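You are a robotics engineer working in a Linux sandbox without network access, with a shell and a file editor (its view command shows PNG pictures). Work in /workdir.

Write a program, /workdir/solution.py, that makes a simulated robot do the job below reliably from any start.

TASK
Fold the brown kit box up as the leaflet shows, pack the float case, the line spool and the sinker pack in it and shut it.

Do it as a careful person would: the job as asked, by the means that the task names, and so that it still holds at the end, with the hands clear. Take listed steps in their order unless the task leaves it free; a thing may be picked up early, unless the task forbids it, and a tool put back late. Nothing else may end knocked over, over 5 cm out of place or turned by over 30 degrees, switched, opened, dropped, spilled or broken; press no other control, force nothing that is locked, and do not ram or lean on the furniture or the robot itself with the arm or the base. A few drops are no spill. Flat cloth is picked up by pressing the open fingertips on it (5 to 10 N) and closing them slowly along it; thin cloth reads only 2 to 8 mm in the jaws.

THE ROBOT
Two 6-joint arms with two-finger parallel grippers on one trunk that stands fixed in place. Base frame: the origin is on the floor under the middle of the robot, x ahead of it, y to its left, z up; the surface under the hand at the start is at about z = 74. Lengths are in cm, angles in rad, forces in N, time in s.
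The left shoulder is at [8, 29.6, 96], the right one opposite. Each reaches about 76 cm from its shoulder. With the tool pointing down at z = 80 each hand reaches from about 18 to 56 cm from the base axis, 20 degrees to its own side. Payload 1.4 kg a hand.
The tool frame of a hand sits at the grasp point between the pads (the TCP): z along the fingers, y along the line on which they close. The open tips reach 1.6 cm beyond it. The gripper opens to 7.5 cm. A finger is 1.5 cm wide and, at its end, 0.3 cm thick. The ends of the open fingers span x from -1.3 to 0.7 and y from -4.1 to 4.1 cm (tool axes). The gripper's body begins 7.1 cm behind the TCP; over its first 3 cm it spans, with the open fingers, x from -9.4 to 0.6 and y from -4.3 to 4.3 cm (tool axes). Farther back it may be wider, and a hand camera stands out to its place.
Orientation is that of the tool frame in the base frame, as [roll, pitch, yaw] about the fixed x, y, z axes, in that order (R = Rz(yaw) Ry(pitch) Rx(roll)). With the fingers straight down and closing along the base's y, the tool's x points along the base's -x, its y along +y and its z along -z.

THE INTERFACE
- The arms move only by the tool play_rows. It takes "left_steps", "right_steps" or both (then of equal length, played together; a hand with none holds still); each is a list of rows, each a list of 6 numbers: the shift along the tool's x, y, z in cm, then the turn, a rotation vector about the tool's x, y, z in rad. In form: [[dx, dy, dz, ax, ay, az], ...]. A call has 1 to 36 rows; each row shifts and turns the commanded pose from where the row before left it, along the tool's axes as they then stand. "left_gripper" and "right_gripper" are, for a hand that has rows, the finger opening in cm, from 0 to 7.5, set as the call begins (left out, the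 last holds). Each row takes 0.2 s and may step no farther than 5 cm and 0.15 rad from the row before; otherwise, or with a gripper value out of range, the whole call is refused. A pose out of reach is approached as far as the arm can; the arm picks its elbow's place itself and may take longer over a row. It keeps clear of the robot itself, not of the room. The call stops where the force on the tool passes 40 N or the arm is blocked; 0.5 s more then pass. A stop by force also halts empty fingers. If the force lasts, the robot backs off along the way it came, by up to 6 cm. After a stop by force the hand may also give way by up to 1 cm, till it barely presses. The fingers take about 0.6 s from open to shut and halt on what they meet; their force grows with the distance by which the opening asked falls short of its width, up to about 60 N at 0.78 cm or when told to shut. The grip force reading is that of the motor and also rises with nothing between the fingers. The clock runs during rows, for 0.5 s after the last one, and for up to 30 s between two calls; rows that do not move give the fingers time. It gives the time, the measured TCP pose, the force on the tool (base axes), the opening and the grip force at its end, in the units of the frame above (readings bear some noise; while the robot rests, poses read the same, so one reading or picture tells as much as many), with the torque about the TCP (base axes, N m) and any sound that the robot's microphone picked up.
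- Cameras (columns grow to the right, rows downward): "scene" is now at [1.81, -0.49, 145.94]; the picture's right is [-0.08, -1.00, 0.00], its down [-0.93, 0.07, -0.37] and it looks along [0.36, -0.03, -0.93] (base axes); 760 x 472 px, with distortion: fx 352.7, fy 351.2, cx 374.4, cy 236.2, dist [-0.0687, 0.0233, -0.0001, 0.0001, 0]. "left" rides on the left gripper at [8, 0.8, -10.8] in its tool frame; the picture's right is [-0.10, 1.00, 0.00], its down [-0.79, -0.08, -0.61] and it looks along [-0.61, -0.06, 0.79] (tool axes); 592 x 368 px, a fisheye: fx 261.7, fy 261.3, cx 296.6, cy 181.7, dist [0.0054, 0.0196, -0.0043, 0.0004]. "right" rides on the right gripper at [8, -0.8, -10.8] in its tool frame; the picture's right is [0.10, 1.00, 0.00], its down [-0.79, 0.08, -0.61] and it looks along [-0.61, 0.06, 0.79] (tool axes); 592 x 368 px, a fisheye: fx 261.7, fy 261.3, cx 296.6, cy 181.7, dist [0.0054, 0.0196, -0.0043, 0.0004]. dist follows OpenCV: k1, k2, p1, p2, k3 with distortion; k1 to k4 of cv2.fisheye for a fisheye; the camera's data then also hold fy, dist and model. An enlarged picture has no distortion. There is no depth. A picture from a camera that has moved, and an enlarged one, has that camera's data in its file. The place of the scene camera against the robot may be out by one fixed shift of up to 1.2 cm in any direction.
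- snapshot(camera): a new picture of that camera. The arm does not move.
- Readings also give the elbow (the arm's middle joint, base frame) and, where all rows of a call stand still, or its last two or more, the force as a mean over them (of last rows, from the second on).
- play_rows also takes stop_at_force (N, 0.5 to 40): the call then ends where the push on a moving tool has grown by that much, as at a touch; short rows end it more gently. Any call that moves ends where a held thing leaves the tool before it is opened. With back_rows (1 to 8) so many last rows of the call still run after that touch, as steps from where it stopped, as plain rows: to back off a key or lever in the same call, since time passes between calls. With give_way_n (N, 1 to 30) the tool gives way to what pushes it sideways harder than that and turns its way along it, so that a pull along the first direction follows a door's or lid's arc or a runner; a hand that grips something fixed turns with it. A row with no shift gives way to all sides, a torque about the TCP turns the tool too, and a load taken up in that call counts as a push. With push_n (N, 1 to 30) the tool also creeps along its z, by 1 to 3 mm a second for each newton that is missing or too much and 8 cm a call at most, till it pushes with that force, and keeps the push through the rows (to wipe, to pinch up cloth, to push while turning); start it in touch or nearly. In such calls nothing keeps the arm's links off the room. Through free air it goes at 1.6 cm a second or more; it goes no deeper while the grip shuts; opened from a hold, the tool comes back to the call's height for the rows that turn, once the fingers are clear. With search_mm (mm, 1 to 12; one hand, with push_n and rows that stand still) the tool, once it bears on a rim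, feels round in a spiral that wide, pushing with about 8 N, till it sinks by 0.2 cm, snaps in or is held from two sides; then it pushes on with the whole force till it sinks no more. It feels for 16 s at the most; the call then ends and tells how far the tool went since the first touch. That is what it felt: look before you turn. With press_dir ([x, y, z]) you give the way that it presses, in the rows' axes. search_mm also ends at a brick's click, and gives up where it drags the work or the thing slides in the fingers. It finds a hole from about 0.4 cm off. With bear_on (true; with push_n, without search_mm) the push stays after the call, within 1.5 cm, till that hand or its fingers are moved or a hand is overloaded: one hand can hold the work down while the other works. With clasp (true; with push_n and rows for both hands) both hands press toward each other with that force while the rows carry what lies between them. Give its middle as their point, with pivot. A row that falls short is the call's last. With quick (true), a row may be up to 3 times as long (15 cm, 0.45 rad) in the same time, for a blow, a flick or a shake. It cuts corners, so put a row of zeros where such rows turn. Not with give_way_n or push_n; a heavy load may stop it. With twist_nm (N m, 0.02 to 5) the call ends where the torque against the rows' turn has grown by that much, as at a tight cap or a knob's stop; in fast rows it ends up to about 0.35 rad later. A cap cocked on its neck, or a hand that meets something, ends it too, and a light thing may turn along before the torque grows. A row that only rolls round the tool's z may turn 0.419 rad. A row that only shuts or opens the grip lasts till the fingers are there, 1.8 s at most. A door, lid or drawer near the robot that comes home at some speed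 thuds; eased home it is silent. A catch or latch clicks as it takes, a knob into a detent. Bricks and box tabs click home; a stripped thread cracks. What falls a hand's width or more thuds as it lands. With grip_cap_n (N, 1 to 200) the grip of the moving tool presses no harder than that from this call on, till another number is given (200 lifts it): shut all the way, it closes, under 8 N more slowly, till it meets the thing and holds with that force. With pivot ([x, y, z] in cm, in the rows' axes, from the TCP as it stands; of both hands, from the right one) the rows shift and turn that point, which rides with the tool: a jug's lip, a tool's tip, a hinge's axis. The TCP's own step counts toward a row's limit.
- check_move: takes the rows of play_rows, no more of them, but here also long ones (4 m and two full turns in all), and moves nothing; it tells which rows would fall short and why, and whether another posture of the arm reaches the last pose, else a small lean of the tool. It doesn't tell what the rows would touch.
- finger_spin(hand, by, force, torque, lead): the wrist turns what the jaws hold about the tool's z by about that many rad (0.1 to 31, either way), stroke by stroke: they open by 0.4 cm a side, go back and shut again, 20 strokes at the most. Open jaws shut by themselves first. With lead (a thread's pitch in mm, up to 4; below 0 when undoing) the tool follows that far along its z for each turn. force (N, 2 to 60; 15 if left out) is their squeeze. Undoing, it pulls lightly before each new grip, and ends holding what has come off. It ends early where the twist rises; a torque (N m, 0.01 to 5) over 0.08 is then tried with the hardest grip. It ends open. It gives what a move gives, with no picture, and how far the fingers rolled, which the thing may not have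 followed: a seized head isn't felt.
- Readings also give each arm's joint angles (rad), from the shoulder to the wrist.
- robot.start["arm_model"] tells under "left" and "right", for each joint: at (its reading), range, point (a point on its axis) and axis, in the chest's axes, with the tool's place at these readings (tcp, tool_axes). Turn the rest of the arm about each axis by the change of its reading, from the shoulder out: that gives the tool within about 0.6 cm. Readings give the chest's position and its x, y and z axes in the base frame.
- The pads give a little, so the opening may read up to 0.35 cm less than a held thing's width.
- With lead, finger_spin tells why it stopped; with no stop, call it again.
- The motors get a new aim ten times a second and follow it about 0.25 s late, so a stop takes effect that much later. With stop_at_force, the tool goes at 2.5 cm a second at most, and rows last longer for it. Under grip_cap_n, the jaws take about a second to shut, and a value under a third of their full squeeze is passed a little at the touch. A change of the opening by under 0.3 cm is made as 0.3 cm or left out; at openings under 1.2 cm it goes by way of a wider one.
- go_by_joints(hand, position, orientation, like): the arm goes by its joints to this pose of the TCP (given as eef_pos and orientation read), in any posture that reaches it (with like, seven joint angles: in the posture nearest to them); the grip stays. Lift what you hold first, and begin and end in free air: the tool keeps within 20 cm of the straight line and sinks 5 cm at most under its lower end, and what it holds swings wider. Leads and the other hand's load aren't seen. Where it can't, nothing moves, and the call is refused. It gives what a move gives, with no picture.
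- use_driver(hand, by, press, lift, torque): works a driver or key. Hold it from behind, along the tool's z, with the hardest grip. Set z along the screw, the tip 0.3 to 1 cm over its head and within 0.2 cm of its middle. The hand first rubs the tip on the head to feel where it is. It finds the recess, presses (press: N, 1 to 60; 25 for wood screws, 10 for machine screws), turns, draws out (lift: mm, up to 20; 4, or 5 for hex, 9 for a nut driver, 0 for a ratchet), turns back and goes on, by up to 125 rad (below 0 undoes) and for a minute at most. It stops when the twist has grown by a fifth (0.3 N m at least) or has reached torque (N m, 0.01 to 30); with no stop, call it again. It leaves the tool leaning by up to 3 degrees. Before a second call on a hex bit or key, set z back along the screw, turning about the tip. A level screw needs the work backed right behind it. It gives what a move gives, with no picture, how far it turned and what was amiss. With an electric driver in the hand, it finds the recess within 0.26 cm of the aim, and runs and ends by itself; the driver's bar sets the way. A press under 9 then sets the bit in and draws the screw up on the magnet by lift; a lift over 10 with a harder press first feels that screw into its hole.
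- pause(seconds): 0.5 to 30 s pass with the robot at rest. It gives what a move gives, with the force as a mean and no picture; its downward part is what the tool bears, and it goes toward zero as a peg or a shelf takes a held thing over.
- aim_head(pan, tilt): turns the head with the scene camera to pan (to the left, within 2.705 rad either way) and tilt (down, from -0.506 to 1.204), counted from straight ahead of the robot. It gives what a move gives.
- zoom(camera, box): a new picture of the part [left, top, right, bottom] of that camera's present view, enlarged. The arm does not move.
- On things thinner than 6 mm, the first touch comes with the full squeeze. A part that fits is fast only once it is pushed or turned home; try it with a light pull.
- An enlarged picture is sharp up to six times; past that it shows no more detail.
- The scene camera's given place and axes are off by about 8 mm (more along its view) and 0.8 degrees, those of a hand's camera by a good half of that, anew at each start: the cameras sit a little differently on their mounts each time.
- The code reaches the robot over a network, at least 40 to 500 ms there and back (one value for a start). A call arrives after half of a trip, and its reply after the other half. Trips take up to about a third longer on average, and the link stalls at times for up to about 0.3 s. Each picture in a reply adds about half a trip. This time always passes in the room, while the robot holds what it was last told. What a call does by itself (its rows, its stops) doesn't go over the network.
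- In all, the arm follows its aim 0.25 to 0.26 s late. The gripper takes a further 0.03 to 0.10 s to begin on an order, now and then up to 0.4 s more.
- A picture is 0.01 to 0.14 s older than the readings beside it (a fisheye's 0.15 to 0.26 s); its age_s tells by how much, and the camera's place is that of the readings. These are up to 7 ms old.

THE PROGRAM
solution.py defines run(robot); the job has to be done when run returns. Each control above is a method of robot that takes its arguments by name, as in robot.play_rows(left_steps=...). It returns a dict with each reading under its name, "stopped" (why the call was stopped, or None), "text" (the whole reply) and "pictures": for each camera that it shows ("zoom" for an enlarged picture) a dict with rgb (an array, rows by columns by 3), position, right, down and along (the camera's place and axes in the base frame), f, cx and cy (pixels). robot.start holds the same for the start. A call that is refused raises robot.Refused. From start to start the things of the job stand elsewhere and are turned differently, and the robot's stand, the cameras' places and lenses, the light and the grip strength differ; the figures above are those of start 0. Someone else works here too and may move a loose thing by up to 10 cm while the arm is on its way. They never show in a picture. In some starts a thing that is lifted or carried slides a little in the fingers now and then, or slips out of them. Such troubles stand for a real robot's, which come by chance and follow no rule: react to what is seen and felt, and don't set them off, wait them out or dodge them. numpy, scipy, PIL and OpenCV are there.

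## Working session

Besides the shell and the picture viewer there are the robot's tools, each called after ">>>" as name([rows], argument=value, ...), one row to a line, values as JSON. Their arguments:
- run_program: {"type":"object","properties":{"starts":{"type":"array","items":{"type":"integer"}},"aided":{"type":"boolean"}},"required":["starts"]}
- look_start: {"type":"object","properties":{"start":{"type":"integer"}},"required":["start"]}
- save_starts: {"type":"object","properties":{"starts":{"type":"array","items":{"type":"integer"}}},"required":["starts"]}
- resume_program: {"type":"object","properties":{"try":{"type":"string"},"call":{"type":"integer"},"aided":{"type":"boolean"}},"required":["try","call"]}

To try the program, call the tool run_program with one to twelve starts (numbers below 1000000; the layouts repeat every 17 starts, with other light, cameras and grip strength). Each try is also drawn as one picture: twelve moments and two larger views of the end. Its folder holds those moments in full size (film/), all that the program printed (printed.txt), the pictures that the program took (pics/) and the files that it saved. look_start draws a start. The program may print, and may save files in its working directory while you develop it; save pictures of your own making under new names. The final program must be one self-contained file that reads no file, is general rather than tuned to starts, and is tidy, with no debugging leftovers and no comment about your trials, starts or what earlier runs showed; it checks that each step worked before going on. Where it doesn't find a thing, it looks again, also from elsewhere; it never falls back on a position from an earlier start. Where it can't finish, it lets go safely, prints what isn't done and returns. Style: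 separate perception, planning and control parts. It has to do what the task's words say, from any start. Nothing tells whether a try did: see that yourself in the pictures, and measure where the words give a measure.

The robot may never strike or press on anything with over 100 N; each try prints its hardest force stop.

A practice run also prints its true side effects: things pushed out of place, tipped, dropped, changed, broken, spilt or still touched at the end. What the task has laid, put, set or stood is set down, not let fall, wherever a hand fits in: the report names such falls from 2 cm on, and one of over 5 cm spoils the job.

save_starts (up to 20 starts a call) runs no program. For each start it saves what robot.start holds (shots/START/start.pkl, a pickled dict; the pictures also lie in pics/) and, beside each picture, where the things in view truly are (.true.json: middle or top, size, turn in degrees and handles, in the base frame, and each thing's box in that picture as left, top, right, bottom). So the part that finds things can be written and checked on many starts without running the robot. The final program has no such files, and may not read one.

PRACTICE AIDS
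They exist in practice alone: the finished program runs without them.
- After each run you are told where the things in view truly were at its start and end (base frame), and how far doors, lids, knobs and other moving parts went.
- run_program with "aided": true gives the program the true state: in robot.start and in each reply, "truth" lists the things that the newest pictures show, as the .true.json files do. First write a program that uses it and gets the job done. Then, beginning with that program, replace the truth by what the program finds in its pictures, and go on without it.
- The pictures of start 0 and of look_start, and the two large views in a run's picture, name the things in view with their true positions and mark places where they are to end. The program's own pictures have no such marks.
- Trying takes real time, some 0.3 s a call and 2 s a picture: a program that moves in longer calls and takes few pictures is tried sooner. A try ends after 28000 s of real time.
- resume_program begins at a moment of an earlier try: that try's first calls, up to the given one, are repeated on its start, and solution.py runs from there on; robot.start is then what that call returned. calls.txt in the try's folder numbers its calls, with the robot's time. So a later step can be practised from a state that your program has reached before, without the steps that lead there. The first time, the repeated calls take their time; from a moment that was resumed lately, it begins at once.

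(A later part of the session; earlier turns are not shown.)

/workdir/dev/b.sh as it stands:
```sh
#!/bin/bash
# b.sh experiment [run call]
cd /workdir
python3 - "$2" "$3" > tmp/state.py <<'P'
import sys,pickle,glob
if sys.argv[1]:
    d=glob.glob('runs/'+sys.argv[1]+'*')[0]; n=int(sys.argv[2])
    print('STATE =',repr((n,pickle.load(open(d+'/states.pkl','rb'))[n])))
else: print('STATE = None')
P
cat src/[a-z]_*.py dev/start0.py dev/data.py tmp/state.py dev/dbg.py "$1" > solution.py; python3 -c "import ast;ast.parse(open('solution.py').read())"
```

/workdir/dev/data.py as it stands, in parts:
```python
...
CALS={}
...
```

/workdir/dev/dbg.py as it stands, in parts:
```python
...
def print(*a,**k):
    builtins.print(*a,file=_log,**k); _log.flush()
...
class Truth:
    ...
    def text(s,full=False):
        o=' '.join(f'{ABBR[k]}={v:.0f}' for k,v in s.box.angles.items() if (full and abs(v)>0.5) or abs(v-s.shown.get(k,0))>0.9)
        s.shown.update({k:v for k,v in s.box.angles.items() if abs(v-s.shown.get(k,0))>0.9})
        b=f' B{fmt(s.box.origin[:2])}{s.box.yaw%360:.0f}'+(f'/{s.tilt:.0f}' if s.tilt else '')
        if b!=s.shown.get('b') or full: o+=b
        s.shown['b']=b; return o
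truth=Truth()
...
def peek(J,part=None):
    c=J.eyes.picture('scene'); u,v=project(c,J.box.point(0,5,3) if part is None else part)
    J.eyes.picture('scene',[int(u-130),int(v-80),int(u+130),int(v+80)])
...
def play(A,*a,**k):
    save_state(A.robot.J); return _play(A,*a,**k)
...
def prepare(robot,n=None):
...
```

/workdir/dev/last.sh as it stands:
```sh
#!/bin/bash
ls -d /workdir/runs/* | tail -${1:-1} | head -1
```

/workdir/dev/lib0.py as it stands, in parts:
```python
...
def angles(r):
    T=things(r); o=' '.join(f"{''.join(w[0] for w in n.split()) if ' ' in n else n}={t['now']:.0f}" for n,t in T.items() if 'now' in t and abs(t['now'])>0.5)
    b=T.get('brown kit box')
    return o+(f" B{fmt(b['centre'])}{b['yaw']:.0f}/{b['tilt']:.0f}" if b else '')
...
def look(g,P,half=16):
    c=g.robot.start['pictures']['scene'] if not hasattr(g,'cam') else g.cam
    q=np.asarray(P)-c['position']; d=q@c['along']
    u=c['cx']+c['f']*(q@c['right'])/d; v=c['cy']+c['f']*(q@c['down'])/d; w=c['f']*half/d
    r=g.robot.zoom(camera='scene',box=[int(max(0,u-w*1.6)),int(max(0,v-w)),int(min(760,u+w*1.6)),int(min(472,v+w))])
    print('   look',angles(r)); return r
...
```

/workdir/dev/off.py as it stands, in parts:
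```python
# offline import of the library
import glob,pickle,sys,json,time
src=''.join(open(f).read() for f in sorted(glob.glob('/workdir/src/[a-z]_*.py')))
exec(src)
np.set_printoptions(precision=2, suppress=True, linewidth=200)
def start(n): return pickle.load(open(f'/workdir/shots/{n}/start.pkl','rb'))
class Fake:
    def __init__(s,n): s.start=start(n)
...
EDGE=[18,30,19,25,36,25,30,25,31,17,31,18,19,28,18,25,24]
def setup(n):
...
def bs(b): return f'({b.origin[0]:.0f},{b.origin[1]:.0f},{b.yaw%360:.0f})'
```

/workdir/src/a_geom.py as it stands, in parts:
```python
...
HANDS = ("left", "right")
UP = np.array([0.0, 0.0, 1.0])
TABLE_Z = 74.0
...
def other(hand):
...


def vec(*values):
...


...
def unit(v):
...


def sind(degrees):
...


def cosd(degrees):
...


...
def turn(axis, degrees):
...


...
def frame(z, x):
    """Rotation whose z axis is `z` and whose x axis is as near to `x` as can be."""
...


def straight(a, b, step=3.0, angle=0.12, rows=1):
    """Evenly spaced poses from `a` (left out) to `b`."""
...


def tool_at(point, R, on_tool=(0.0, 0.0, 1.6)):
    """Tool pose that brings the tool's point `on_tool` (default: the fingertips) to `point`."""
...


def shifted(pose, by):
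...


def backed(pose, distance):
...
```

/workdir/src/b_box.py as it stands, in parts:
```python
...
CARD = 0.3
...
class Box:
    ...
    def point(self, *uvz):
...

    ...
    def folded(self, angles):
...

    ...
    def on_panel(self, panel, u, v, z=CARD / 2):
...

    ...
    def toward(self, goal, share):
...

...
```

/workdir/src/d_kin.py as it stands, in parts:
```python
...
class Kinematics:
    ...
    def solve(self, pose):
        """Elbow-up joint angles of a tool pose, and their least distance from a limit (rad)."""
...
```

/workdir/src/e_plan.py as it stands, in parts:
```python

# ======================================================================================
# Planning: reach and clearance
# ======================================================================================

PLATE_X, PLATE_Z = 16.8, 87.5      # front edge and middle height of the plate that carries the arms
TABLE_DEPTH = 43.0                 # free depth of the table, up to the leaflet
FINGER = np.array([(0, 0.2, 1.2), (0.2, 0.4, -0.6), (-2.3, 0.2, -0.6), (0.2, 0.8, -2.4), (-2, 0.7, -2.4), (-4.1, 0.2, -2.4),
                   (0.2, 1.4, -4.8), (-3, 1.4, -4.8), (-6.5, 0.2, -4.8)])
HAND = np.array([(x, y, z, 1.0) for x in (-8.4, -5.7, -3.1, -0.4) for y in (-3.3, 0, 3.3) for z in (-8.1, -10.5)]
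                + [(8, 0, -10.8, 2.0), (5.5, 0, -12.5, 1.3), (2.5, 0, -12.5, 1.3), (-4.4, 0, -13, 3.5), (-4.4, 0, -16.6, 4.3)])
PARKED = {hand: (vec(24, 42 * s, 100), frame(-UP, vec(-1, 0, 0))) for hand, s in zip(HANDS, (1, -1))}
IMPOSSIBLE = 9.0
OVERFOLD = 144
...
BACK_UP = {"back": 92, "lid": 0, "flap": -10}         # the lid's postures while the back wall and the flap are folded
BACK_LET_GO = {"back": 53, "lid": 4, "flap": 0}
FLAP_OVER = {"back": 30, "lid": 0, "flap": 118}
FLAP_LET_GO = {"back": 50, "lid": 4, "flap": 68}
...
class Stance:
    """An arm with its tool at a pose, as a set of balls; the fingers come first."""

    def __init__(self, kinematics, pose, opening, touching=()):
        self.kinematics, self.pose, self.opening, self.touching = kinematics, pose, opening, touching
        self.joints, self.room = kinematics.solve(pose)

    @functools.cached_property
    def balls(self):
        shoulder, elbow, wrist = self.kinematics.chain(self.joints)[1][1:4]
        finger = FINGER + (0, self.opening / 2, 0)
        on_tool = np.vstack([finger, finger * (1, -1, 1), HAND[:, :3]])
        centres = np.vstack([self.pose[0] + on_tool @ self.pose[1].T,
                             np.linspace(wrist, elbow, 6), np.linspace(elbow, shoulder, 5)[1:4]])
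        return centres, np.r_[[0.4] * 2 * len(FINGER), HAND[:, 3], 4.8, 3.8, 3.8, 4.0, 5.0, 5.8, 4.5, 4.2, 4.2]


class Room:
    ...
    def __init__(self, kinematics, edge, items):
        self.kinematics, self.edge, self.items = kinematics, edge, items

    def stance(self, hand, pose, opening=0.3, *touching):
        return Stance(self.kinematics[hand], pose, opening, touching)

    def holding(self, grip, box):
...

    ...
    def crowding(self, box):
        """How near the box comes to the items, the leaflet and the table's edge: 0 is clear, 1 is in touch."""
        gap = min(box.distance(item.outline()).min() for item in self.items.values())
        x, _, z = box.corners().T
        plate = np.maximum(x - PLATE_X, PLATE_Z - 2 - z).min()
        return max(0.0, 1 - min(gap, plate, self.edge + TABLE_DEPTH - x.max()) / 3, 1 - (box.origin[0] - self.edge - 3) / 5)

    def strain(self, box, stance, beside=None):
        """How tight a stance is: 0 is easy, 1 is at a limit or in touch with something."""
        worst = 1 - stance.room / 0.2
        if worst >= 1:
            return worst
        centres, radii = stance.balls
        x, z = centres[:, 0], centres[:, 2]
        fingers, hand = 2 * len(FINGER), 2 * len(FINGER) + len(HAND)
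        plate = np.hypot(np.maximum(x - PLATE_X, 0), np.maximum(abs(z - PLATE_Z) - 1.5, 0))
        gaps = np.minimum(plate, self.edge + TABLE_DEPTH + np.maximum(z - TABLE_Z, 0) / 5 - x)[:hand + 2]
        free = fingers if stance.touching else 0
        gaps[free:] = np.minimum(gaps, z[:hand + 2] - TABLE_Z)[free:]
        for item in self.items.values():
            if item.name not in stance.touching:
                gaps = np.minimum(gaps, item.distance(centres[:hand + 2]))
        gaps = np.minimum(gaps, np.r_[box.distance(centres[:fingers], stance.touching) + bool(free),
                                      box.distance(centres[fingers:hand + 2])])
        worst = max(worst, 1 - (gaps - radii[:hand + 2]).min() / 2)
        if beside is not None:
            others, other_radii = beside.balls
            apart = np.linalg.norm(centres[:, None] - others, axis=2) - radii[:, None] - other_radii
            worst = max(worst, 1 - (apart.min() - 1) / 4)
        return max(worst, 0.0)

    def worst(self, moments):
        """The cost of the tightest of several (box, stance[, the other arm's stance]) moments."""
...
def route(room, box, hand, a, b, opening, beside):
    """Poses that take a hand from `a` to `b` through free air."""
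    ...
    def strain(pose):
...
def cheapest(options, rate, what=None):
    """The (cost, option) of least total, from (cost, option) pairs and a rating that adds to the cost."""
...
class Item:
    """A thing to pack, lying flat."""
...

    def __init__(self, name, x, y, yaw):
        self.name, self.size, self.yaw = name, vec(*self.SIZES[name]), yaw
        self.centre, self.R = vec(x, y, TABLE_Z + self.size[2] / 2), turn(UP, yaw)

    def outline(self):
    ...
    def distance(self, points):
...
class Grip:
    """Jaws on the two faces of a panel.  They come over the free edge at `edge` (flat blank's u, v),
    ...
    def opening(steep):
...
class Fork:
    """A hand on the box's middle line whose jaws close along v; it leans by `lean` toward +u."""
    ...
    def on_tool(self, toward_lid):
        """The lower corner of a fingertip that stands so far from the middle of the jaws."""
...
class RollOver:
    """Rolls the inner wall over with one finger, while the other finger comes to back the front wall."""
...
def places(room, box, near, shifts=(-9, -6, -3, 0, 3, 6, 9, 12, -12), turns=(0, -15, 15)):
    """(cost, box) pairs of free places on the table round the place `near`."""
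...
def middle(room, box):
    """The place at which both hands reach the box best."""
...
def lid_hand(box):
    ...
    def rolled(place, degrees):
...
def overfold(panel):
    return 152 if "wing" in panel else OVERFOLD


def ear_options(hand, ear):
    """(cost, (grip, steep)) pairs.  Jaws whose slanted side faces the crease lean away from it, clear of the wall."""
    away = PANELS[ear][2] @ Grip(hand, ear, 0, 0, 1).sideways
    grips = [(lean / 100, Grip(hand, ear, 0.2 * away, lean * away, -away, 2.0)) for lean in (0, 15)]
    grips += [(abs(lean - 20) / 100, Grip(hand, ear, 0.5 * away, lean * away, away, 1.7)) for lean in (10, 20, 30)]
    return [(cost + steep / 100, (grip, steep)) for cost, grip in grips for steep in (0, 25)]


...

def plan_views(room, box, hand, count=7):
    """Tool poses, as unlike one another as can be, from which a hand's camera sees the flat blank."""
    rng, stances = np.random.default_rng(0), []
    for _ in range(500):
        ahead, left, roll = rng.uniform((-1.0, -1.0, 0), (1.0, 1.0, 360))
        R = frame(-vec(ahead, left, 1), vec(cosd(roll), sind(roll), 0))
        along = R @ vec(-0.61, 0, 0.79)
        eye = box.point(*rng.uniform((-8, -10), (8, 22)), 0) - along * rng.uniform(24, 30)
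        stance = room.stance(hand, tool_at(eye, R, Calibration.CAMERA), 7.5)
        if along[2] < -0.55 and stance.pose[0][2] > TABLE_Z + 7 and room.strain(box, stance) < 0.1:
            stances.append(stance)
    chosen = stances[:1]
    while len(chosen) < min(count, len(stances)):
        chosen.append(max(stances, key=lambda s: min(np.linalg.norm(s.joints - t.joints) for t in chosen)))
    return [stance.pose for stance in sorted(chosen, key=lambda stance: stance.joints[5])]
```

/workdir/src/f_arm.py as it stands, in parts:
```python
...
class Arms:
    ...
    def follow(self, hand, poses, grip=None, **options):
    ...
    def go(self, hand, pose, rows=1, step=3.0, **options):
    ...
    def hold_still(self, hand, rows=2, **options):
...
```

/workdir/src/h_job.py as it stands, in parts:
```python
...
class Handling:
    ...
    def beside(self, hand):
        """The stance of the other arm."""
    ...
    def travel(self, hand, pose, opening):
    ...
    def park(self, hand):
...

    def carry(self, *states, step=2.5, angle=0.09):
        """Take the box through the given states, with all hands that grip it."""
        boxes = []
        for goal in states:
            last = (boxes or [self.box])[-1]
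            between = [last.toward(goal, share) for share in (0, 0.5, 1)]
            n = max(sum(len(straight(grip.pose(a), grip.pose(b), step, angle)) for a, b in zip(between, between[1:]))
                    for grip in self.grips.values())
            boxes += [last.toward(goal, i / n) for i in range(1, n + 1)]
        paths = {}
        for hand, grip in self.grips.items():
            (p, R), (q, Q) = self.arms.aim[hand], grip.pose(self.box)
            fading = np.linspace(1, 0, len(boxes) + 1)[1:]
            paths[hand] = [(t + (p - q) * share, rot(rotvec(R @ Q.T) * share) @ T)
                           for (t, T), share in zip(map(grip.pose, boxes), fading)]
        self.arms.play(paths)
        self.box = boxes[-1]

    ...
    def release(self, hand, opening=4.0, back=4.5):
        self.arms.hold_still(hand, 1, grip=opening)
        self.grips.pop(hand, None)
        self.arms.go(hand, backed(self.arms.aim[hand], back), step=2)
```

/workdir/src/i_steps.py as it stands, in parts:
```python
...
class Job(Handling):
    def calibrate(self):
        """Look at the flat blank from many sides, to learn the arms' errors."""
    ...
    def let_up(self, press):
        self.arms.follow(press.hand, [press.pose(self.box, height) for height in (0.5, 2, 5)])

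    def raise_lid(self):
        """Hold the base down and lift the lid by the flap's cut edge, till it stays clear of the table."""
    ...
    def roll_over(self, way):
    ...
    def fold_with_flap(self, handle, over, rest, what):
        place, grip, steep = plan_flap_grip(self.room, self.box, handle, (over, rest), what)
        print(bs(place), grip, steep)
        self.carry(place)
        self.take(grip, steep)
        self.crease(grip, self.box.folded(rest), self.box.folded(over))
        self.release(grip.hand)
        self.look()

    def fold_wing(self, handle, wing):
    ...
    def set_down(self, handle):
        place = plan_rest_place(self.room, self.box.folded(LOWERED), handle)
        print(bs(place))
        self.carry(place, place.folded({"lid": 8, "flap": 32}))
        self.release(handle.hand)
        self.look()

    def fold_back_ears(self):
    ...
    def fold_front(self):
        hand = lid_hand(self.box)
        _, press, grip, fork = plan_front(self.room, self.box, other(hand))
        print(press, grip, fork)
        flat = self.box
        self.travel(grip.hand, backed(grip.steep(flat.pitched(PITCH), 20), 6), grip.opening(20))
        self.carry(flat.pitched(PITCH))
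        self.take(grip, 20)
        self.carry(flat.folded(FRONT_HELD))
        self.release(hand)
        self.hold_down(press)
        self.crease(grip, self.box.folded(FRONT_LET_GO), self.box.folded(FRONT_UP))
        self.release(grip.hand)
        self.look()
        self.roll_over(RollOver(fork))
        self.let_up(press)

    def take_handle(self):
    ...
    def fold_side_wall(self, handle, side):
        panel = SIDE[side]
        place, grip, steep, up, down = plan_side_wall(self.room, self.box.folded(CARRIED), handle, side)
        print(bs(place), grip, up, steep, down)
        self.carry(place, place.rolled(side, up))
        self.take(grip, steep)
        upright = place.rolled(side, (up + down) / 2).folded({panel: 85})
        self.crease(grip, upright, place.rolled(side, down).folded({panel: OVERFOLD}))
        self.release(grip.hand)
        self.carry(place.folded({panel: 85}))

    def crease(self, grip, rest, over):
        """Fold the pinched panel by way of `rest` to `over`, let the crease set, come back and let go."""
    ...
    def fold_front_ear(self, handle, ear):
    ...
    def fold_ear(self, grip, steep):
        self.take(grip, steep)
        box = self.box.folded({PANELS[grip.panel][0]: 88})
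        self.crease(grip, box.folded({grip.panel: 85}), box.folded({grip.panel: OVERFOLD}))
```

```bash
cd /workdir; python3 - <<'E'
p='src/e_plan.py'; s=open(p).read()
def rep(a,b,n=1):
    global s
    assert s.count(a)>=1,a
    s=s.replace(a,b)
rep('''    """An arm with its tool at a pose, as a set of balls; the fingers come first."""

    def __init__(self, kinematics, pose, opening, touching=()):
        self.kinematics, self.pose, self.opening, self.touching = kinematics, pose, opening, touching
''','''    """An arm with its tool at a pose, as a set of balls: the fingers, what they carry, the hand, the arm."""

    def __init__(self, kinematics, pose, opening, touching, load):
        self.kinematics, self.pose, self.opening, self.touching, self.load = kinematics, pose, opening, touching, load
''')
rep('''        on_tool = np.vstack([finger, finger * (1, -1, 1), HAND[:, :3]])''','''        on_tool = np.vstack([finger, finger * (1, -1, 1), self.load, HAND[:, :3]])''')
rep('''np.r_[[0.4] * 2 * len(FINGER), HAND[:, 3], 4.8''','''np.r_[[0.4] * (2 * len(FINGER) + len(self.load)), HAND[:, 3], 4.8''')
rep('''        self.kinematics, self.edge, self.items = kinematics, edge, items
''','''        self.kinematics, self.edge, self.items = kinematics, edge, items
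        self.loads = dict.fromkeys(HANDS, np.zeros((0, 3)))
''')
rep('''return Stance(self.kinematics[hand], pose, opening, touching)''','''return Stance(self.kinematics[hand], pose, opening, touching, self.loads[hand])''')
rep('''        gap = min(box.distance(item.outline()).min() for item in self.items.values())''','''        gap = min((box.distance(item.outline()).min() for item in self.items.values()), default=9)''')
rep('''fingers, hand = 2 * len(FINGER), 2 * len(FINGER) + len(HAND)''','''fingers, hand = 2 * len(FINGER), 2 * len(FINGER) + len(stance.load) + len(HAND)''')
rep('''    def __init__(self, name, x, y, yaw):
        self.name, self.size, self.yaw = name, vec(*self.SIZES[name]), yaw
        self.centre, self.R = vec(x, y, TABLE_Z + self.size[2] / 2), turn(UP, yaw)
''','''    def __init__(self, name, x, y, yaw, floor=0.0):
        self.name, self.size, self.yaw = name, vec(*self.SIZES[name]), yaw
        self.centre, self.R = vec(x, y, TABLE_Z + floor + self.size[2] / 2), turn(UP, yaw)
''')
rep('''    return 152 if "wing" in panel else OVERFOLD
''','''    return {"wing": 155, "back": 156}.get(panel[:4], OVERFOLD)
''')
rep('''    grips += [(abs(lean - 20) / 100, Grip(hand, ear, 0.5 * away, lean * away, away, 1.7)) for lean in (10, 20, 30)]
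''','''    grips += [(abs(lean - 20) / 100, Grip(hand, ear, 0.5 * away, lean * away, away, 1.7)) for lean in (20, 30, 40)]
''')
rep('''

# ======================================================================================
# Planning: the steps
''','''

class Shutting:
    """One hand's open jaws sweep the lid over and end astride its hinge, where they back the box.
    The other hand's shut fingertips first back the front wall, and then tuck the flap in."""

    SWEEP = ((45, 0), (90, 0), (90, 37), (90, 64))     # angles of the back wall and the lid
    TUCKED = {"back": 90, "lid": 76, "flap": 108}

    def __init__(self, pusher, tucker):
        self.pusher, self.tucker = pusher, tucker
        self.on_pusher, self.on_tucker = pusher.on_tool(-3.9), tucker.on_tool(0.3)

    @staticmethod
    def pushing(fork, box):
        turned = box.angles["back"] + box.angles["lid"]
        along = min(7.0, 6.05 / max(-cosd(turned), 0.1))
        return fork.pose(box, box.on_panel("lid", 0, 13.26 + along, 0), -np.interp(turned, (45, 125), (62, 35)), -3.9)

    @staticmethod
    def backing(fork, box, off=0.0):
        return fork.pose(box, box.point(0, -8.35 - off, 4.2), 45, 0.3)

    @staticmethod
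    def tucking(fork, box, off=0.0):
        return fork.pose(box, box.on_panel("flap", 0, 31.4, -off), 45, 0.3)

    @staticmethod
    def pressing(fork, box, height):
        return fork.pose(box, box.point(0, -5.8, 5.4 + height), 30, 0)

    @classmethod
    def pusher_moments(cls, room, box, fork):
        for back, lid in (*cls.SWEEP, (90, 88)):
            state = box.folded({"back": back, "lid": lid})
            yield state, room.stance(fork.hand, cls.pushing(fork, state), 7.5, "lid", "back")
        yield box, room.stance(fork.hand, backed(cls.pushing(fork, box.folded({"back": 40, "lid": 0})), 2), 7.5, "lid")

    @classmethod
    def tucker_moments(cls, room, box, fork):
        raised, tucked = box.folded({"back": 90, "lid": 64}), box.folded(cls.TUCKED)
        for state, pose in ((raised, cls.backing(fork, box, 2)), (raised, cls.tucking(fork, raised, 2)), (tucked, cls.tucking(fork, tucked))):
            yield state, room.stance(fork.hand, pose, 0, "flap", "front", "top", "inner", "front ear+", "front ear-", "lid")


class Pick:
    """Jaws astride an item, turned on it by `roll` and leaning about their own line by `lean`."""

    def __init__(self, hand, roll, lean):
        self.hand, self.roll, self.lean = hand, roll, lean
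        self.R = turn(UP, roll) @ frame(vec(sind(lean), 0, -cosd(lean)), vec(-1, 0, 0))

    def __repr__(self):
        return f"{self.hand} pick roll {self.roll} lean {self.lean}"

    @classmethod
    def options(cls, name):
        rolls = range(0, 360, 30 if name == "line spool" else 180)
        return [(abs(lean - 5) / 60, cls(hand, roll, lean)) for hand in HANDS for roll in rolls for lean in (-15, 0, 15, 30, 40)]

    def pose(self, item, height=0.0):
        low = 0.4 + 0.7 * abs(sind(self.lean)) - item.size[2] / 2
        return tool_at(item.centre + (low + height) * UP, item.R @ self.R)

    def load(self, item):
        p, R = self.pose(item)
        return (item.outline() - p) @ R

    def stance(self, room, item, height, opening):
        return room.stance(self.hand, self.pose(item, height), opening, item.name, "base")


# ======================================================================================
# Planning: the steps
''')
rep('''def plan_views(''','''def plan_shutting(room, box):
    """The cost of shutting the lid, and how the hands do it."""
    one, pusher = cheapest(Fork.options(lid_hand(box)), lambda fork: room.worst(Shutting.pusher_moments(room, box, fork)))
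    two, tucker = cheapest(Fork.options(other(lid_hand(box))), lambda fork: room.worst(Shutting.tucker_moments(room, box, fork)))
    return one + two, Shutting(pusher, tucker) if pusher and tucker else None


def slots(layout):
    """name -> (u, v) in the box, in one of its four mirrored layouts."""
    across, along = layout
    return {"float case": (0, 3.4 * along), "line spool": (3.5 * across, -2.9 * along), "sinker pack": (-3.5 * across, -2.9 * along)}


def in_box(box, name, slot, turned):
    return Item(name, *box.point(*slot, 0)[:2], box.yaw + turned, CARD)


def plan_item(room, box, item, slot):
    """The cost, how a hand picks an item, and how it is turned in the box."""
    @functools.cache
    def taking(pick):
        return room.worst((box, pick.stance(room, item, height, 7.5)) for height in (0, 7))

    def rate(option):
        pick, turned = option
        goal = in_box(box, item.name, slot, turned)
        return taking(pick) >= IMPOSSIBLE and IMPOSSIBLE or taking(pick) + room.worst(
            (box, pick.stance(room, goal, height, item.size[1] + 0.6)) for height in (0, 7))

    turns = range(0, 360, 180 if item.name == "float case" else 90)
    cost, option = cheapest([(cost, (pick, turned - pick.roll * (item.name == "line spool")))
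                             for cost, pick in Pick.options(item.name) for turned in turns], rate)
    return cost, *(option or (None, None))


def plan_layout(room, box):
    """The cost of packing all items, and the layout for it."""
    return cheapest([(0, layout) for layout in itertools.product((1, -1), (1, -1))],
                    lambda layout: sum(plan_item(room, box, room.items[name], slot)[0] for name, slot in slots(layout).items()))


def plan_last_place(room, box, handle):
    """Where the handle hand leaves the box to be packed and shut."""
    def rate(place):
        cost = room.worst([(place, room.holding(handle, place))])
        return cost if cost >= IMPOSSIBLE else cost + plan_shutting(room, place)[0]

    return cheapest(places(room, box, middle(room, box), (-6, -3, 0, 3, 6), (0, -15, 15)), rate, "set the box down")[1]


def plan_views(''')
rep('''FLAP_OVER = {"back": 30, "lid": 0, "flap": 118}''','''FLAP_OVER = {"back": 28, "lid": 0, "flap": 128}''')
open(p,'w').write(s)

p='src/h_job.py'; s=open(p).read()
rep('''    def carry(self,''','''    def bring(self, place):
        """Carry the box to a place with the one hand that grips it, the other hand making way."""
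        (holder, grip), = self.grips.items()
        hand, states = other(holder), [self.box.toward(place, share) for share in (0.25, 0.5, 0.75, 1)]

        def in_the_way(pose):
            stance = self.room.stance(hand, pose, self.arms.opening(hand))
            stance.room *= 2
            return max(self.room.strain(state, stance, self.room.holding(grip, state)) for state in states) > 0.3

        if in_the_way(self.arms.aim[hand]):
            aside = vec(0, 1 if hand == "left" else -1, 0)
            poses = (shifted(self.arms.aim[hand], far * unit(way)) for far in (6, 12) for way in (UP, UP + aside, aside))
            self.travel(hand, next(itertools.filterfalse(in_the_way, poses), PARKED[hand]), self.arms.opening(hand))
        self.carry(place)

    def withdraw(self, hand, by):
        """Shift a hand, as far as it reaches."""
        poses = straight(self.arms.aim[hand], shifted(self.arms.aim[hand], by), 1.5)
        poses = list(itertools.takewhile(lambda pose: self.arms.kinematics[hand].solve(pose)[1] > 0.03, poses))
        if poses:
            self.arms.follow(hand, poses)

    def carry(self,''')
rep('''        self.arms.go(hand, backed(self.arms.aim[hand], back), step=2)''','''        self.withdraw(hand, -back * self.arms.aim[hand][1][:, 2])''')
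open(p,'w').write(s)

p='src/i_steps.py'; s=open(p).read()
rep('''        self.carry(place)
''','''        self.bring(place)
''')
rep('''        self.carry(place, place.rolled(side, up))''','''        self.bring(place)
        self.carry(place.rolled(side, up))''')
rep('''        self.carry(place, place.folded({"lid": 8, "flap": 32}))''','''        self.bring(place)
        self.carry(place.folded({"lid": 8, "flap": 32}))''')
rep('''for height in (0.5, 2, 5)])''','''for height in (0.5, 2, 5, 8)[:3 + (self.box.angles["side+"] > 20)]])''')
rep('''box.folded({grip.panel: OVERFOLD}))''','''box.folded({grip.panel: overfold(grip.panel)}))''')
rep('''self.crease(grip, box.folded({grip.panel: 85})''','''self.crease(grip, box.folded({grip.panel: 0.6 * overfold(grip.panel) - 1.5})''')
rep('''        self.roll_over(RollOver(fork))
        self.let_up(press)
''','''        handle = self.roll_over(RollOver(fork))
        self.let_up(press)
        return handle
''')
s+='''
    def leave_box(self, handle):
        place = plan_last_place(self.room, self.box, handle)
        print(bs(place))
        self.bring(place)
        self.release(handle.hand, 3.0)
        self.look()

    def pack(self, name, slot):
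        arms, room = self.arms, self.room
        _, pick, turned = plan_item(room, self.box, room.items[name], slot)
        print(name, pick, turned)
        hand, item = pick.hand, room.items[name]
        self.park(other(hand))
        self.travel(hand, pick.pose(item, 7), 7.5)
        self.look(hand)
        arms.follow(hand, [pick.pose(item, height) for height in (5, 3, 1.5, 0.6, 0, 0)])
        arms.hold_still(hand, 1, grip=0, grip_cap_n=20)
        room.loads[hand] = pick.load(room.items.pop(name))
        arms.follow(hand, [pick.pose(item, height) for height in (1, 3, 5)])
        goal = in_box(self.box, name, slot, turned)
        path = route(room, self.box, hand, arms.aim[hand], pick.pose(goal, 7), item.size[1], self.beside(hand))
        arms.follow(hand, path + path[-1:])
        self.look(hand)
        arms.follow(hand, [pick.pose(goal, height) for height in (5.5, 4, 2.5, 1.3, 0.5, 0, -0.3, -0.3)])
        arms.hold_still(hand, 2, grip=item.size[1] + 0.8)
        room.loads[hand] = np.zeros((0, 3))
        arms.follow(hand, [pick.pose(goal, height) for height in (0.5, 1.5, 3, 5, 7.5)])

    def shut(self):
        arms = self.arms
        way = plan_shutting(self.room, self.box)[1]
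        pusher, tucker = way.pusher, way.tucker
        print(pusher, tucker)
        self.travel(tucker.hand, way.backing(tucker, self.box, 2.5), 0)
        self.travel(pusher.hand, way.pushing(pusher, self.box.folded({"back": 40, "lid": 0})), 7.5)
        self.look(tucker.hand)
        box = self.box
        arms.go(tucker.hand, way.backing(tucker, box), rows=4)

        def push(state, back=0.0):
            force = 2.6 * state.place("lid")[1][:, 2] - back * box.way(0, 1, 0)
            return arms.pushing(pusher.hand, way.pushing(pusher, state), force, way.on_pusher)

        def tuck(state, force):
            return arms.pushing(tucker.hand, way.tucking(tucker, state), force * state.place("flap")[1][:, 2], way.on_tucker)

        keys = [box.folded({"back": back, "lid": lid}) for back, lid in way.SWEEP]
        for a, b in zip(keys, keys[1:]):
            for part in np.array_split(np.linspace(0, 1, 13)[1:], 2):
                arms.follow(pusher.hand, [push(a.toward(b, share)) for share in part])
        self.look(tucker.hand)
        box = self.box
        raised = box.folded({"back": 90, "lid": 64})
        arms.follow(tucker.hand, [way.backing(tucker, box, 2.5), way.tucking(tucker, box, 2), way.tucking(tucker, box, 0.5)])
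        bent, tucked = raised.folded({"flap": 108}), box.folded(way.TUCKED)
        for part in np.array_split(np.linspace(0, 1, 13)[1:], 3):
            arms.play({pusher.hand: [push(raised, 6 * share) for share in part],
                       tucker.hand: [tuck(raised.toward(bent, share), 6 * share) for share in part]})
        for part in np.array_split(np.linspace(0, 1, 9)[1:], 2):
            arms.play({pusher.hand: [push(bent.toward(tucked, share), 6) for share in part],
                       tucker.hand: [tuck(bent.toward(tucked, share), 6) for share in part]})
        self.look(tucker.hand)
        lower = tucked.folded({"lid": 83})
        arms.go(pusher.hand, push(lower, 6), rows=4)
        arms.play({pusher.hand: [push(lower, 3), push(lower)], tucker.hand: [tuck(tucked, 2), shifted(way.tucking(tucker, tucked, 2), UP)]})
        arms.follow(tucker.hand, [shifted(way.tucking(tucker, tucked, 2), 4 * UP), way.pressing(tucker, box, 4)])
        arms.go(tucker.hand, way.pressing(tucker, box, 0), rows=5)
        arms.go(tucker.hand, arms.pushing(tucker.hand, way.pressing(tucker, box, 0), -12 * UP), rows=4)
        self.withdraw(pusher.hand, 6 * UP + 3 * box.way(0, 1, 0))
        arms.robot.pause(seconds=8)
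        arms.follow(tucker.hand, [way.pressing(tucker, box, height) for height in (0, 1, 3, 6)])
        arms.robot.pause(seconds=3)
        self.look()
'''
open(p,'w').write(s)
E
cat > dev/t20.py <<'E'
exec(open('/workdir/dev/off.py').read())
DONE={'side+':89,'side-':89,'front ear+':90,'front ear-':90,'back ear+':90,'back ear-':90,'front':90,'top':82,'inner':97,'wing+':88,'wing-':88,**FLAP_LET_GO}
for n in map(int,sys.argv[1:]):
    A,room,box=setup(n); box=middle(room,box).folded(DONE); hand=other(lid_hand(box))
    handle=Grip(hand,'front',0,-20,-1 if hand=='left' else 1,3.0); t=time.time()
    try: place=plan_last_place(room,box,handle)
    except Trouble as e: print(n,e); continue
    c,w=plan_shutting(room,place); t1=time.time()
    cost,lay=plan_layout(room,place)
    print(n,bs(place),f'{c:.1f}',w.pusher,w.tucker,f'{t1-t:.0f}s {cost:.1f}',lay,f'{time.time()-t1:.0f}s')
    for name,slot in slots(lay or (1,1)).items(): print('   ',name,plan_item(room,place,room.items[name],slot))
E
python3 dev/t20.py 3 4 15
```

```text
3 (39,-0,180) 0.1 right fork lean 0 facing 1 left fork lean 0 facing 1 0s 0.6 (-1, 1) 0s
    float case (0.16666666666666666, left pick roll 0 lean 15, 180)
    line spool (np.float64(0.22756733007652483), left pick roll 60 lean 15, 30)
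    sinker pack (0.16666666666666666, right pick roll 0 lean 15, 270)
4 (44,6,180) 0.1 right fork lean 0 facing 1 left fork lean 0 facing 1 0s 1.0 (-1, 1) 0s
    float case (0.16666666666666666, left pick roll 0 lean 15, 180)
    line spool (np.float64(0.7024264365302411), left pick roll 90 lean 30, 0)
    sinker pack (0.16666666666666666, right pick roll 0 lean 15, 270)
15 (39,-8,0) 0.1 left fork lean 0 facing -1 right fork lean 0 facing -1 1s 0.5 (-1, 1) 0s
    float case (0.16666666666666666, left pick roll 0 lean 15, 0)
    line spool (np.float64(0.22756733007652688), left pick roll 60 lean 15, 210)
    sinker pack (0.08333333333333333, right pick roll 0 lean 0, 90)
```

```bash
cd /workdir; cat > dev/x10.py <<'E'
def job(robot):
    J=prepare(robot); A=J.arms; R=A.robot
    def mark(s): print('==',s,R.n,f"{A.reply['clock']:.0f}s",truth.text(True))
    R.quiet=True
    for h in HANDS: J.park(h)
    if J.n not in CALS: J.calibrate()
    J.raise_lid(); J.look(); mark('lid')
    g=J.take_handle()
    for side in (1,-1): J.fold_side_wall(g,side); mark('side')
    for e in ('front ear+','front ear-'): J.fold_front_ear(g,e); mark(e)
    J.set_down(g); mark('down')
    J.fold_back_ears(); mark('back ears')
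    g=J.fold_front(); J.look(); mark('front')
    R.quiet=False
    J.fold_with_flap(g,BACK_UP,BACK_LET_GO,'back'); mark('back')
    R.quiet=True
    for w in ('wing+','wing-'): J.fold_wing(g,w); mark(w)
    J.fold_with_flap(g,FLAP_OVER,FLAP_LET_GO,'flap'); mark('flap')
    J.leave_box(g); mark('left')
    for name,slot in slots(plan_layout(J.room,J.box)[1]).items(): J.pack(name,slot); mark(name)
    R.quiet=False
    J.shut(); mark('shut')
    for h in HANDS: J.park(h)
    peek(J)
E
dev/b.sh dev/x10.py
```

```text
(no output)
```

>>> run_program(starts=[3], aided=true)

```text
start 3: the program ran to its end; ended at 288 s after 131 calls; force stops 0; side effects: kit box front is still touched; kit box inner is still touched; picture: runs/046_start3/film.png
truly, at the start (base frame, cm): brown kit box middle [42.4, -0.3, 74.1], turned 169.0 degrees; float case middle [44.1, 27.2, 74.9], turned 6.0 degrees; brown kit box inside top [42.4, -0.4, 74.3], turned 169.0 degrees; line spool middle [57.7, 24.4, 74.8], turned -103.0 degrees; sinker pack middle [47.7, -41.4, 74.9], turned -96.0 degrees; brown kit box right back ear middle [29.3, -8.5, 74.1], turned to 0.0 degrees (shut 90.0, open 0.0); brown kit box back wall middle [40.3, -10.8, 74.1], turned to -0.0 degrees (shut 90.0, open 0.0); brown kit box right lid wing middle [28.2, -19.1, 74.1], turned to 0.0 degrees (shut 90.0, open 0.0); brown kit box right side middle [31.4, 2.0, 74.1], turned to 0.0 degrees (shut 90.0, open 0.0); brown kit box lid middle [38.2, -20.8, 74.1], turned to 0.0 degrees (shut 90.0, open 0.0); brown kit box left back ear middle [51.3, -13.0, 74.1], turned to 0.0 degrees (shut 90.0, open 0.0); brown kit box left lid wing middle [48.1, -23.1, 74.1], turned to 0.0 degrees (shut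 90.0, open 0.0); brown kit box lid flap middle [36.3, -30.3, 74.1], turned to 0.0 degrees (shut 90.0, open 0.0); brown kit box left side middle [53.4, -2.5, 74.1], turned to 0.0 degrees (shut 90.0, open 0.0); brown kit box right front ear middle [33.6, 12.5, 74.1], turned to -0.0 degrees (shut 90.0, open 0.0); brown kit box front wall middle [44.5, 10.2, 74.1], turned to -0.0 degrees (shut 90.0, open 0.0)
truly, at the end (base frame, cm): brown kit box middle [38.9, 0.9, 74.2], turned 180.0 degrees; float case middle [44.1, 27.2, 74.9], turned 6.0 degrees; brown kit box inside top [38.9, 0.7, 74.3], turned 180.0 degrees; line spool middle [57.7, 24.4, 74.8], turned -103.0 degrees; brown kit box wall top middle [38.9, 8.6, 79.2], turned to 97.8 degrees (shut 90.0, open 0.0); brown kit box inner wall middle [38.9, 6.6, 77.3], turned to 39.2 degrees (shut 90.0, open 0.0); brown kit box front wall middle [38.9, 9.0, 76.8], turned to 90.5 degrees (shut 90.0, open 0.0); brown kit box right front ear middle [33.2, 8.6, 76.7], turned to 91.7 degrees (shut 90.0, open 0.0); brown kit box left back ear middle [44.6, -6.8, 76.7], turned to 92.3 degrees (shut 90.0, open 0.0); brown kit box right back ear middle [33.1, -6.9, 76.7], turned to 91.5 degrees (shut 90.0, open 0.0); brown kit box back wall middle [38.9, -9.9, 74.2], turned to -0.0 degrees (shut 90.0, open 0.0); brown kit box left side middle [47.5, 0.9, 76.7], turned to 90.5 degrees (shut 90.0, open 0.0); brown kit box right side middle [30.3, 0.9, 76.7], turned to 90.5 degrees (shut 90.0, open 0.0); brown kit box lid middle [38.8, -19.8, 75.9], turned to 13.6 degrees (shut 90.0, open 0.0); brown kit box left lid wing middle [49.0, -20.2, 76.0], turned to -0.0 degrees (shut 90.0, open 0.0); brown kit box right lid wing middle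 [28.7, -20.1, 76.1], turned to 1.4 degrees (shut 90.0, open 0.0)
truly, parts that move: brown kit box right back ear turns from 90 (shut) to 0 (open) degrees: 0 at the start, -6.7 to 155 on the way, 91.5 at the end; brown kit box back wall turns from 90 (shut) to 0 (open) degrees: -0 at the start, -2 to 0.8 on the way, -0 at the end; brown kit box right lid wing turns from 90 (shut) to 0 (open) degrees: 0 at the start, 0 to 1.5 on the way, 1.4 at the end; brown kit box right side turns from 90 (shut) to 0 (open) degrees: 0 at the start, 0 to 139.3 on the way, 90.5 at the end; brown kit box lid turns from 90 (shut) to 0 (open) degrees: 0 at the start, 0 to 49.1 on the way, 13.6 at the end; brown kit box left back ear turns from 90 (shut) to 0 (open) degrees: 0 at the start, -13.2 to 156 on the way, 92.3 at the end; brown kit box left lid wing turns from 90 (shut) to 0 (open) degrees: 0 at the start, 0 to 0 on the way, -0 at the end; brown kit box lid flap turns from 90 (shut) to 0 (open) degrees: 0 at the start, 0 to 39.2 on the way, 19.8 at the end
```

```bash
cd /workdir; D=$(dev/last.sh); grep -v ^CAL $D/log.txt | cut -c1-170
```

```text
(42,-0,169) right fork lean 0 facing 1
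== lid 15 31s L=12 fl=1 B[42.4 -0.3]169
right flap along 0 lean 0 facing 1 35
(39,3,180) left side+ along -1.5 lean 15 facing 1 15 45 -20
== side 33 66s L=23 fl=28 s+=82 fe+=-1 be+=-1 s-=1 B[39.2 2.6]180
(33,-0,195) left side- along 1.5 lean -15 facing -1 30 45 0
== side 46 95s L=23 fl=28 s+=81 w+=2 fe+=-1 be+=-1 s-=84 fe-=-1 be-=-1 B[33.2 -0.4]195
(39,-0,165) left front ear+ along 0.2 lean 0.0 facing -1.0 0
== front ear+ 58 131s B=-2 L=10 fl=34 s+=82 w+=1 fe+=84 be+=-1 s-=84 fe-=-1 be-=-1 B[39.3 0.3]165
(39,0,180) left front ear- along -0.5 lean -30.0 facing -1.0 0
== front ear- 69 160s F=1 B=-2 L=9 fl=37 s+=82 w+=1 fe+=84 be+=-1 s-=84 fe-=85 be-=-1 B[39.1 0.6]180
(39,1,180)
== down 74 174s B=-2 L=12 fl=20 s+=82 w+=1 fe+=84 be+=-1 s-=84 fe-=85 be-=-1 B[39.2 0.8]180
left press [-0.   -0.64 -0.77] at -11.5 [(right back ear+ along -0.2 lean -15.0 facing 1.0, 25), (right back ear- along 0.5 lean 20.0 facing 1.0, 0)]
== back ears 97 238s B=-1 L=13 fl=20 s+=82 w+=1 fe+=84 be+=92 s-=88 fe-=85 be-=93 B[39.1 0.8]180
right press [ 0.32  0.32 -0.89] at 3 left inner along 0 lean 0 facing -1 left fork lean 20 facing 1
   !! 131 stopped in row 2 (left hand): the held thing left the tool; the commanded pose is now the measured one [0.58 0.53 0.00 1.97 0.30 1.67 0.62]
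File "solution.py", line 1383, in roll_over
File "solution.py", line 1189, in go
File "solution.py", line 1186, in follow
File "solution.py", line 1673, in play
File "solution.py", line 1183, in play
<run_path>.Stopped: stopped in row 2 (left hand): the held thing left the tool; the commanded pose is now the 

END 131 F=90 T=98 I=39 L=14 fl=20 s+=90 w+=1 fe+=92 be+=92 s-=90 fe-=92 be-=92 B[38.9 0.9]180
```

```bash
cd /workdir; sed -n '112,135p' runs/046_start3/calls.txt | cut -c1-150; ls runs/046_start3 | tr '\n' ' '
```

```text
112 257.7 s play_rows
113 265.3 s pause
114 267.7 s play_rows
115 268.6 s play_rows
116 269.8 s play_rows
117 269.9 s snapshot
118 272.7 s play_rows
119 272.7 s snapshot
120 274.1 s play_rows
121 275.5 s play_rows
122 277.0 s play_rows
123 278.4 s play_rows
124 279.8 s play_rows
125 281.2 s play_rows
126 282.6 s play_rows
127 282.7 s snapshot
128 283.9 s play_rows
129 285.1 s play_rows
130 286.8 s play_rows
131 288.1 s play_rows
calls.txt film film.png log.txt look004.pkl look008.pkl look015.pkl look017.pkl look024.pkl look037.pkl look050.pkl look061.pkl look074.pkl look076.pkl look080.pkl look090.pkl look101.pkl look109.pkl look117.pkl look119.pkl look127.pkl pics printed.txt solution.py states.pkl 
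```

```bash
cd /workdir; cat > dev/x11.py <<'E'
def job(robot):
    J=prepare(robot); A=J.arms; R=A.robot
    J.look()
    g=J.roll_over(RollOver(Fork('left',20,1)))
E
dev/b.sh dev/x11.py 046 116
```

```text
(no output)
```

>>> resume_program(try="046_start3", call=116, aided=true)

```text
start 3: the program ran to its end; ended at 288 s after 15 calls; force stops 0; side effects: kit box front is still touched; kit box inner is still touched; picture: runs/047_start3/film.png
truly, at the start (base frame, cm): brown kit box middle [42.4, -0.3, 74.1], turned 169.0 degrees; float case middle [44.1, 27.2, 74.9], turned 6.0 degrees; brown kit box inside top [42.4, -0.4, 74.3], turned 169.0 degrees; line spool middle [57.7, 24.4, 74.8], turned -103.0 degrees; sinker pack middle [47.7, -41.4, 74.9], turned -96.0 degrees; brown kit box right back ear middle [29.3, -8.5, 74.1], turned to 0.0 degrees (shut 90.0, open 0.0); brown kit box back wall middle [40.3, -10.8, 74.1], turned to -0.0 degrees (shut 90.0, open 0.0); brown kit box right lid wing middle [28.2, -19.1, 74.1], turned to 0.0 degrees (shut 90.0, open 0.0); brown kit box right side middle [31.4, 2.0, 74.1], turned to 0.0 degrees (shut 90.0, open 0.0); brown kit box lid middle [38.2, -20.8, 74.1], turned to 0.0 degrees (shut 90.0, open 0.0); brown kit box left back ear middle [51.3, -13.0, 74.1], turned to 0.0 degrees (shut 90.0, open 0.0); brown kit box left lid wing middle [48.1, -23.1, 74.1], turned to 0.0 degrees (shut 90.0, open 0.0); brown kit box lid flap middle [36.3, -30.3, 74.1], turned to 0.0 degrees (shut 90.0, open 0.0); brown kit box left side middle [53.4, -2.5, 74.1], turned to 0.0 degrees (shut 90.0, open 0.0); brown kit box right front ear middle [33.6, 12.5, 74.1], turned to -0.0 degrees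 (shut 90.0, open 0.0); brown kit box front wall middle [44.5, 10.2, 74.1], turned to -0.0 degrees (shut 90.0, open 0.0)
truly, at the end (base frame, cm): brown kit box middle [38.9, 0.9, 74.2], turned 180.0 degrees; float case middle [44.1, 27.2, 74.9], turned 6.0 degrees; brown kit box inside top [38.9, 0.7, 74.3], turned 180.0 degrees; line spool middle [57.7, 24.4, 74.8], turned -103.0 degrees; brown kit box wall top middle [38.9, 8.7, 79.2], turned to 97.8 degrees (shut 90.0, open 0.0); brown kit box inner wall middle [38.9, 6.7, 77.3], turned to 41.2 degrees (shut 90.0, open 0.0); brown kit box front wall middle [38.9, 9.0, 76.7], turned to 90.5 degrees (shut 90.0, open 0.0); brown kit box right front ear middle [33.2, 8.6, 76.7], turned to 91.6 degrees (shut 90.0, open 0.0); brown kit box left back ear middle [44.7, -6.8, 76.7], turned to 92.3 degrees (shut 90.0, open 0.0); brown kit box right back ear middle [33.1, -6.8, 76.7], turned to 91.5 degrees (shut 90.0, open 0.0); brown kit box back wall middle [38.9, -9.8, 74.2], turned to -0.0 degrees (shut 90.0, open 0.0); brown kit box left side middle [47.5, 0.9, 76.7], turned to 90.5 degrees (shut 90.0, open 0.0); brown kit box right side middle [30.3, 0.9, 76.7], turned to 90.5 degrees (shut 90.0, open 0.0); brown kit box lid middle [38.8, -19.8, 75.9], turned to 13.6 degrees (shut 90.0, open 0.0); brown kit box left lid wing middle [49.0, -20.2, 76.0], turned to -0.0 degrees (shut 90.0, open 0.0); brown kit box right lid wing middle [28.7, -20.1, 76.1], turned to 1.4 degrees (shut 90.0, open 0.0)
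truly, parts that move: brown kit box right back ear turns from 90 (shut) to 0 (open) degrees: 0 at the start, -6.7 to 155 on the way, 91.5 at the end; brown kit box back wall turns from 90 (shut) to 0 (open) degrees: -0 at the start, -2 to 0.8 on the way, -0 at the end; brown kit box right lid wing turns from 90 (shut) to 0 (open) degrees: 0 at the start, 0 to 1.5 on the way, 1.4 at the end; brown kit box right side turns from 90 (shut) to 0 (open) degrees: 0 at the start, 0 to 139.3 on the way, 90.5 at the end; brown kit box lid turns from 90 (shut) to 0 (open) degrees: 0 at the start, 0 to 49.1 on the way, 13.6 at the end; brown kit box left back ear turns from 90 (shut) to 0 (open) degrees: 0 at the start, -13.2 to 156 on the way, 92.3 at the end; brown kit box left lid wing turns from 90 (shut) to 0 (open) degrees: 0 at the start, 0 to 0 on the way, -0 at the end; brown kit box lid flap turns from 90 (shut) to 0 (open) degrees: 0 at the start, 0 to 39.2 on the way, 19.8 at the end
```

```bash
cd /workdir; D=$(dev/last.sh); grep -v ^CAL $D/log.txt | cut -c1-170; grep -A22 '^#1[45]' runs/040_start3/log.txt | cut -c1-140 | head -40
```

```text
#118 273s l[-0.5 -18.4 3.6] F[-0 -1 1] w4.8/0 F=51 T=1 I=1 L=14 fl=20 s+=82 w+=1 fe+=84 be+=92 s-=84 fe-=85 be-=92 B[38.8 0.8]180
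#120 274s l[-0.5 -16.7 4.9] F[0 1 0] w4.8/0 
#121 275s l[-0.4 -13.8 6.7] F[-0 -0 1] w4.8/0 F=68
#122 277s l[-0.4 -11.0 7.6] F[-0 1 0] w4.8/0 F=85 T=3 fe+=88 fe-=89
#123 278s l[-0.2 -8.6 7.1] F[-1 4 -1] w4.8/0 F=92 T=13 I=11 fe+=100 fe-=103
#124 280s l[-0.2 -7.4 6.3] F[-0 2 -4] w4.8/0 T=32 I=13 fe+=104 s-=83 fe-=108
#125 281s l[-0.1 -6.8 5.1] F[1 -1 -5] w4.8/1 T=55 fe+=101 fe-=100
#126 283s l[0.0 -7.5 3.4] F[0 -2 -4] w4.9/2 F=84 T=82 I=23 s+=89 fe+=93 s-=88 fe-=89
#128 284s l[-0.0 -6.8 3.9] F[2 1 -3] w4.3/1 F=86 I=17
#129 285s l[-0.0 -6.7 3.4] F[-1 1 -5] w3.8/0 F=91 T=91 I=20 s+=90 s-=89 fe-=94
#130 287s l[-0.0 -6.6 2.8] F[0 3 -7] w3.3/4 T=98 I=29 s-=90 fe-=92
#131 288s l[-0.1 -6.9 2.7] F[0 -0 -0] w2.9/4 I=41 fe+=92 B[38.9 0.9]180
   !! 131 stopped in row 2 (left hand): the held thing left the tool; the commanded pose is now the measured one [0.59 0.54 0.00 1.95 0.33 1.69 0.62]
File "solution.py", line 1383, in roll_over
File "solution.py", line 1189, in go
File "solution.py", line 1186, in follow
File "solution.py", line 1673, in play
File "solution.py", line 1183, in play
<run_path>.Stopped: stopped in row 2 (left hand): the held thing left the tool; the commanded pose is now the 

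END 131 F=90 T=98 I=41 L=14 fl=20 s+=90 w+=1 fe+=92 be+=92 s-=90 fe-=92 be-=92 B[38.9 0.9]180
#140 316s r[-0.9 2.6 0.9] F[-1 0 -1] w0.0/43 
#141 318s r[-0.1 3.4 -0.0] F[0 1 -19] w0.0/43 F=19 T=9 I=8 B=0 B[40.0 0.9]179
#142 321s l[0.1 -7.3 8.1] F[-6 5 5] w0.2/56 F=91 T=10 I=9 s+=81 fe+=91 s-=83 fe-=91 B[40.0 0.9]180
#144 331s l[-0.1 -11.8 7.4] F[2 -2 3] w0.2/56 F=64 T=3 I=3 fe+=84 fe-=85 B[40.0 1.0]180
#145 332s l[-0.2 -12.0 7.9] F[0 -1 1] w4.0/0 F=56 T=2 I=2
#146 333s l[0.1 -13.7 12.4] F[0 -0 1] w4.0/0 F=51
#148 336s l[-0.1 -18.2 3.9] F[-1 0 -0] w4.8/0 
#150 337s l[-0.3 -16.6 5.2] F[-1 0 0] w4.8/0 
#151 339s l[-0.2 -13.8 7.0] F[1 1 1] w4.8/0 F=69 fe+=85
#152 340s l[-0.1 -11.0 7.7] F[0 2 0] w4.8/0 F=85 T=3 fe+=89 fe-=89
#153 342s l[0.1 -8.5 7.3] F[0 3 -1] w4.8/0 F=92 T=13 I=11 fe+=100 s-=82 fe-=103 B[39.9 1.0]180
#154 343s l[0.1 -7.1 6.4] F[1 2 -3] w4.8/1 T=33 I=13 s+=80 fe+=105 fe-=108
#155 344s l[0.2 -6.8 5.3] F[1 1 -5] w4.8/2 T=52 fe+=102 fe-=103 B[40.0 1.0]180
#156 346s l[0.2 -7.3 3.8] F[1 -1 -6] w4.8/2 F=87 T=73 I=24 s+=86 fe+=98 s-=86 fe-=97
#158 347s l[0.3 -6.8 4.0] F[-1 1 -2] w4.3/3 F=86 T=76 I=22 fe+=97 fe-=95
#159 348s l[0.3 -6.6 3.8] F[-2 4 -9] w3.8/1 F=91 T=78 I=26 s+=89 fe+=100 s-=88 fe-=98 B[39.9 0.9]180
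#160 349s l[0.3 -6.7 3.0] F[-3 2 -7] w3.2/2 T=97 I=28 s+=90 fe+=92 s-=90 fe-=92 B[40.0 0.9]180
#161 350s l[0.3 -6.8 2.5] F[-1 3 -7] w2.9/2 I=43
#163 352s l[0.0 -7.5 2.6] F[-1 -0 0] w2.0/6 I=60 fe+=91 fe-=91
#164 353s l[0.1 -7.5 2.7] F[-0 2 -0] w1.7/36 T=88 I=74 s+=89 fe+=90 s-=89 fe-=90
#165 354s l[0.1 -7.6 2.7] F[-0 0 0] w1.6/36 T=87 I=75
#166 356s l[0.1 -7.7 2.7] F[-2 2 -2] w1.5/56 T=83 I=80
#167 357s l[0.0 -7.6 2.7] F[-0 -2 -2] w3.5/1 F=88 T=82 I=65
#168 358s l[-0.3 -7.8 9.4] F[1 -1 0] w3.5/0 F=53 T=53 I=41 s+=82 fe+=84 s-=84 fe-=84
#169 359s r[-1.0 2.5 5.6] F[-0 -0 1] w0.0/43 
#170 363s l[16.6 -40.8 24.7] F[1 0 -0] w3.5/0 
#171 366s r[15.8 42.8 24.7] F[1 -1 -0] w0.0/43 
END 174 F=53 T=53 I=41 L=14 fl=15 s+=82 w+=1 fe+=84 be+=84 s-=84 fe-=84 be-=86 B[40.0 0.9]180
```

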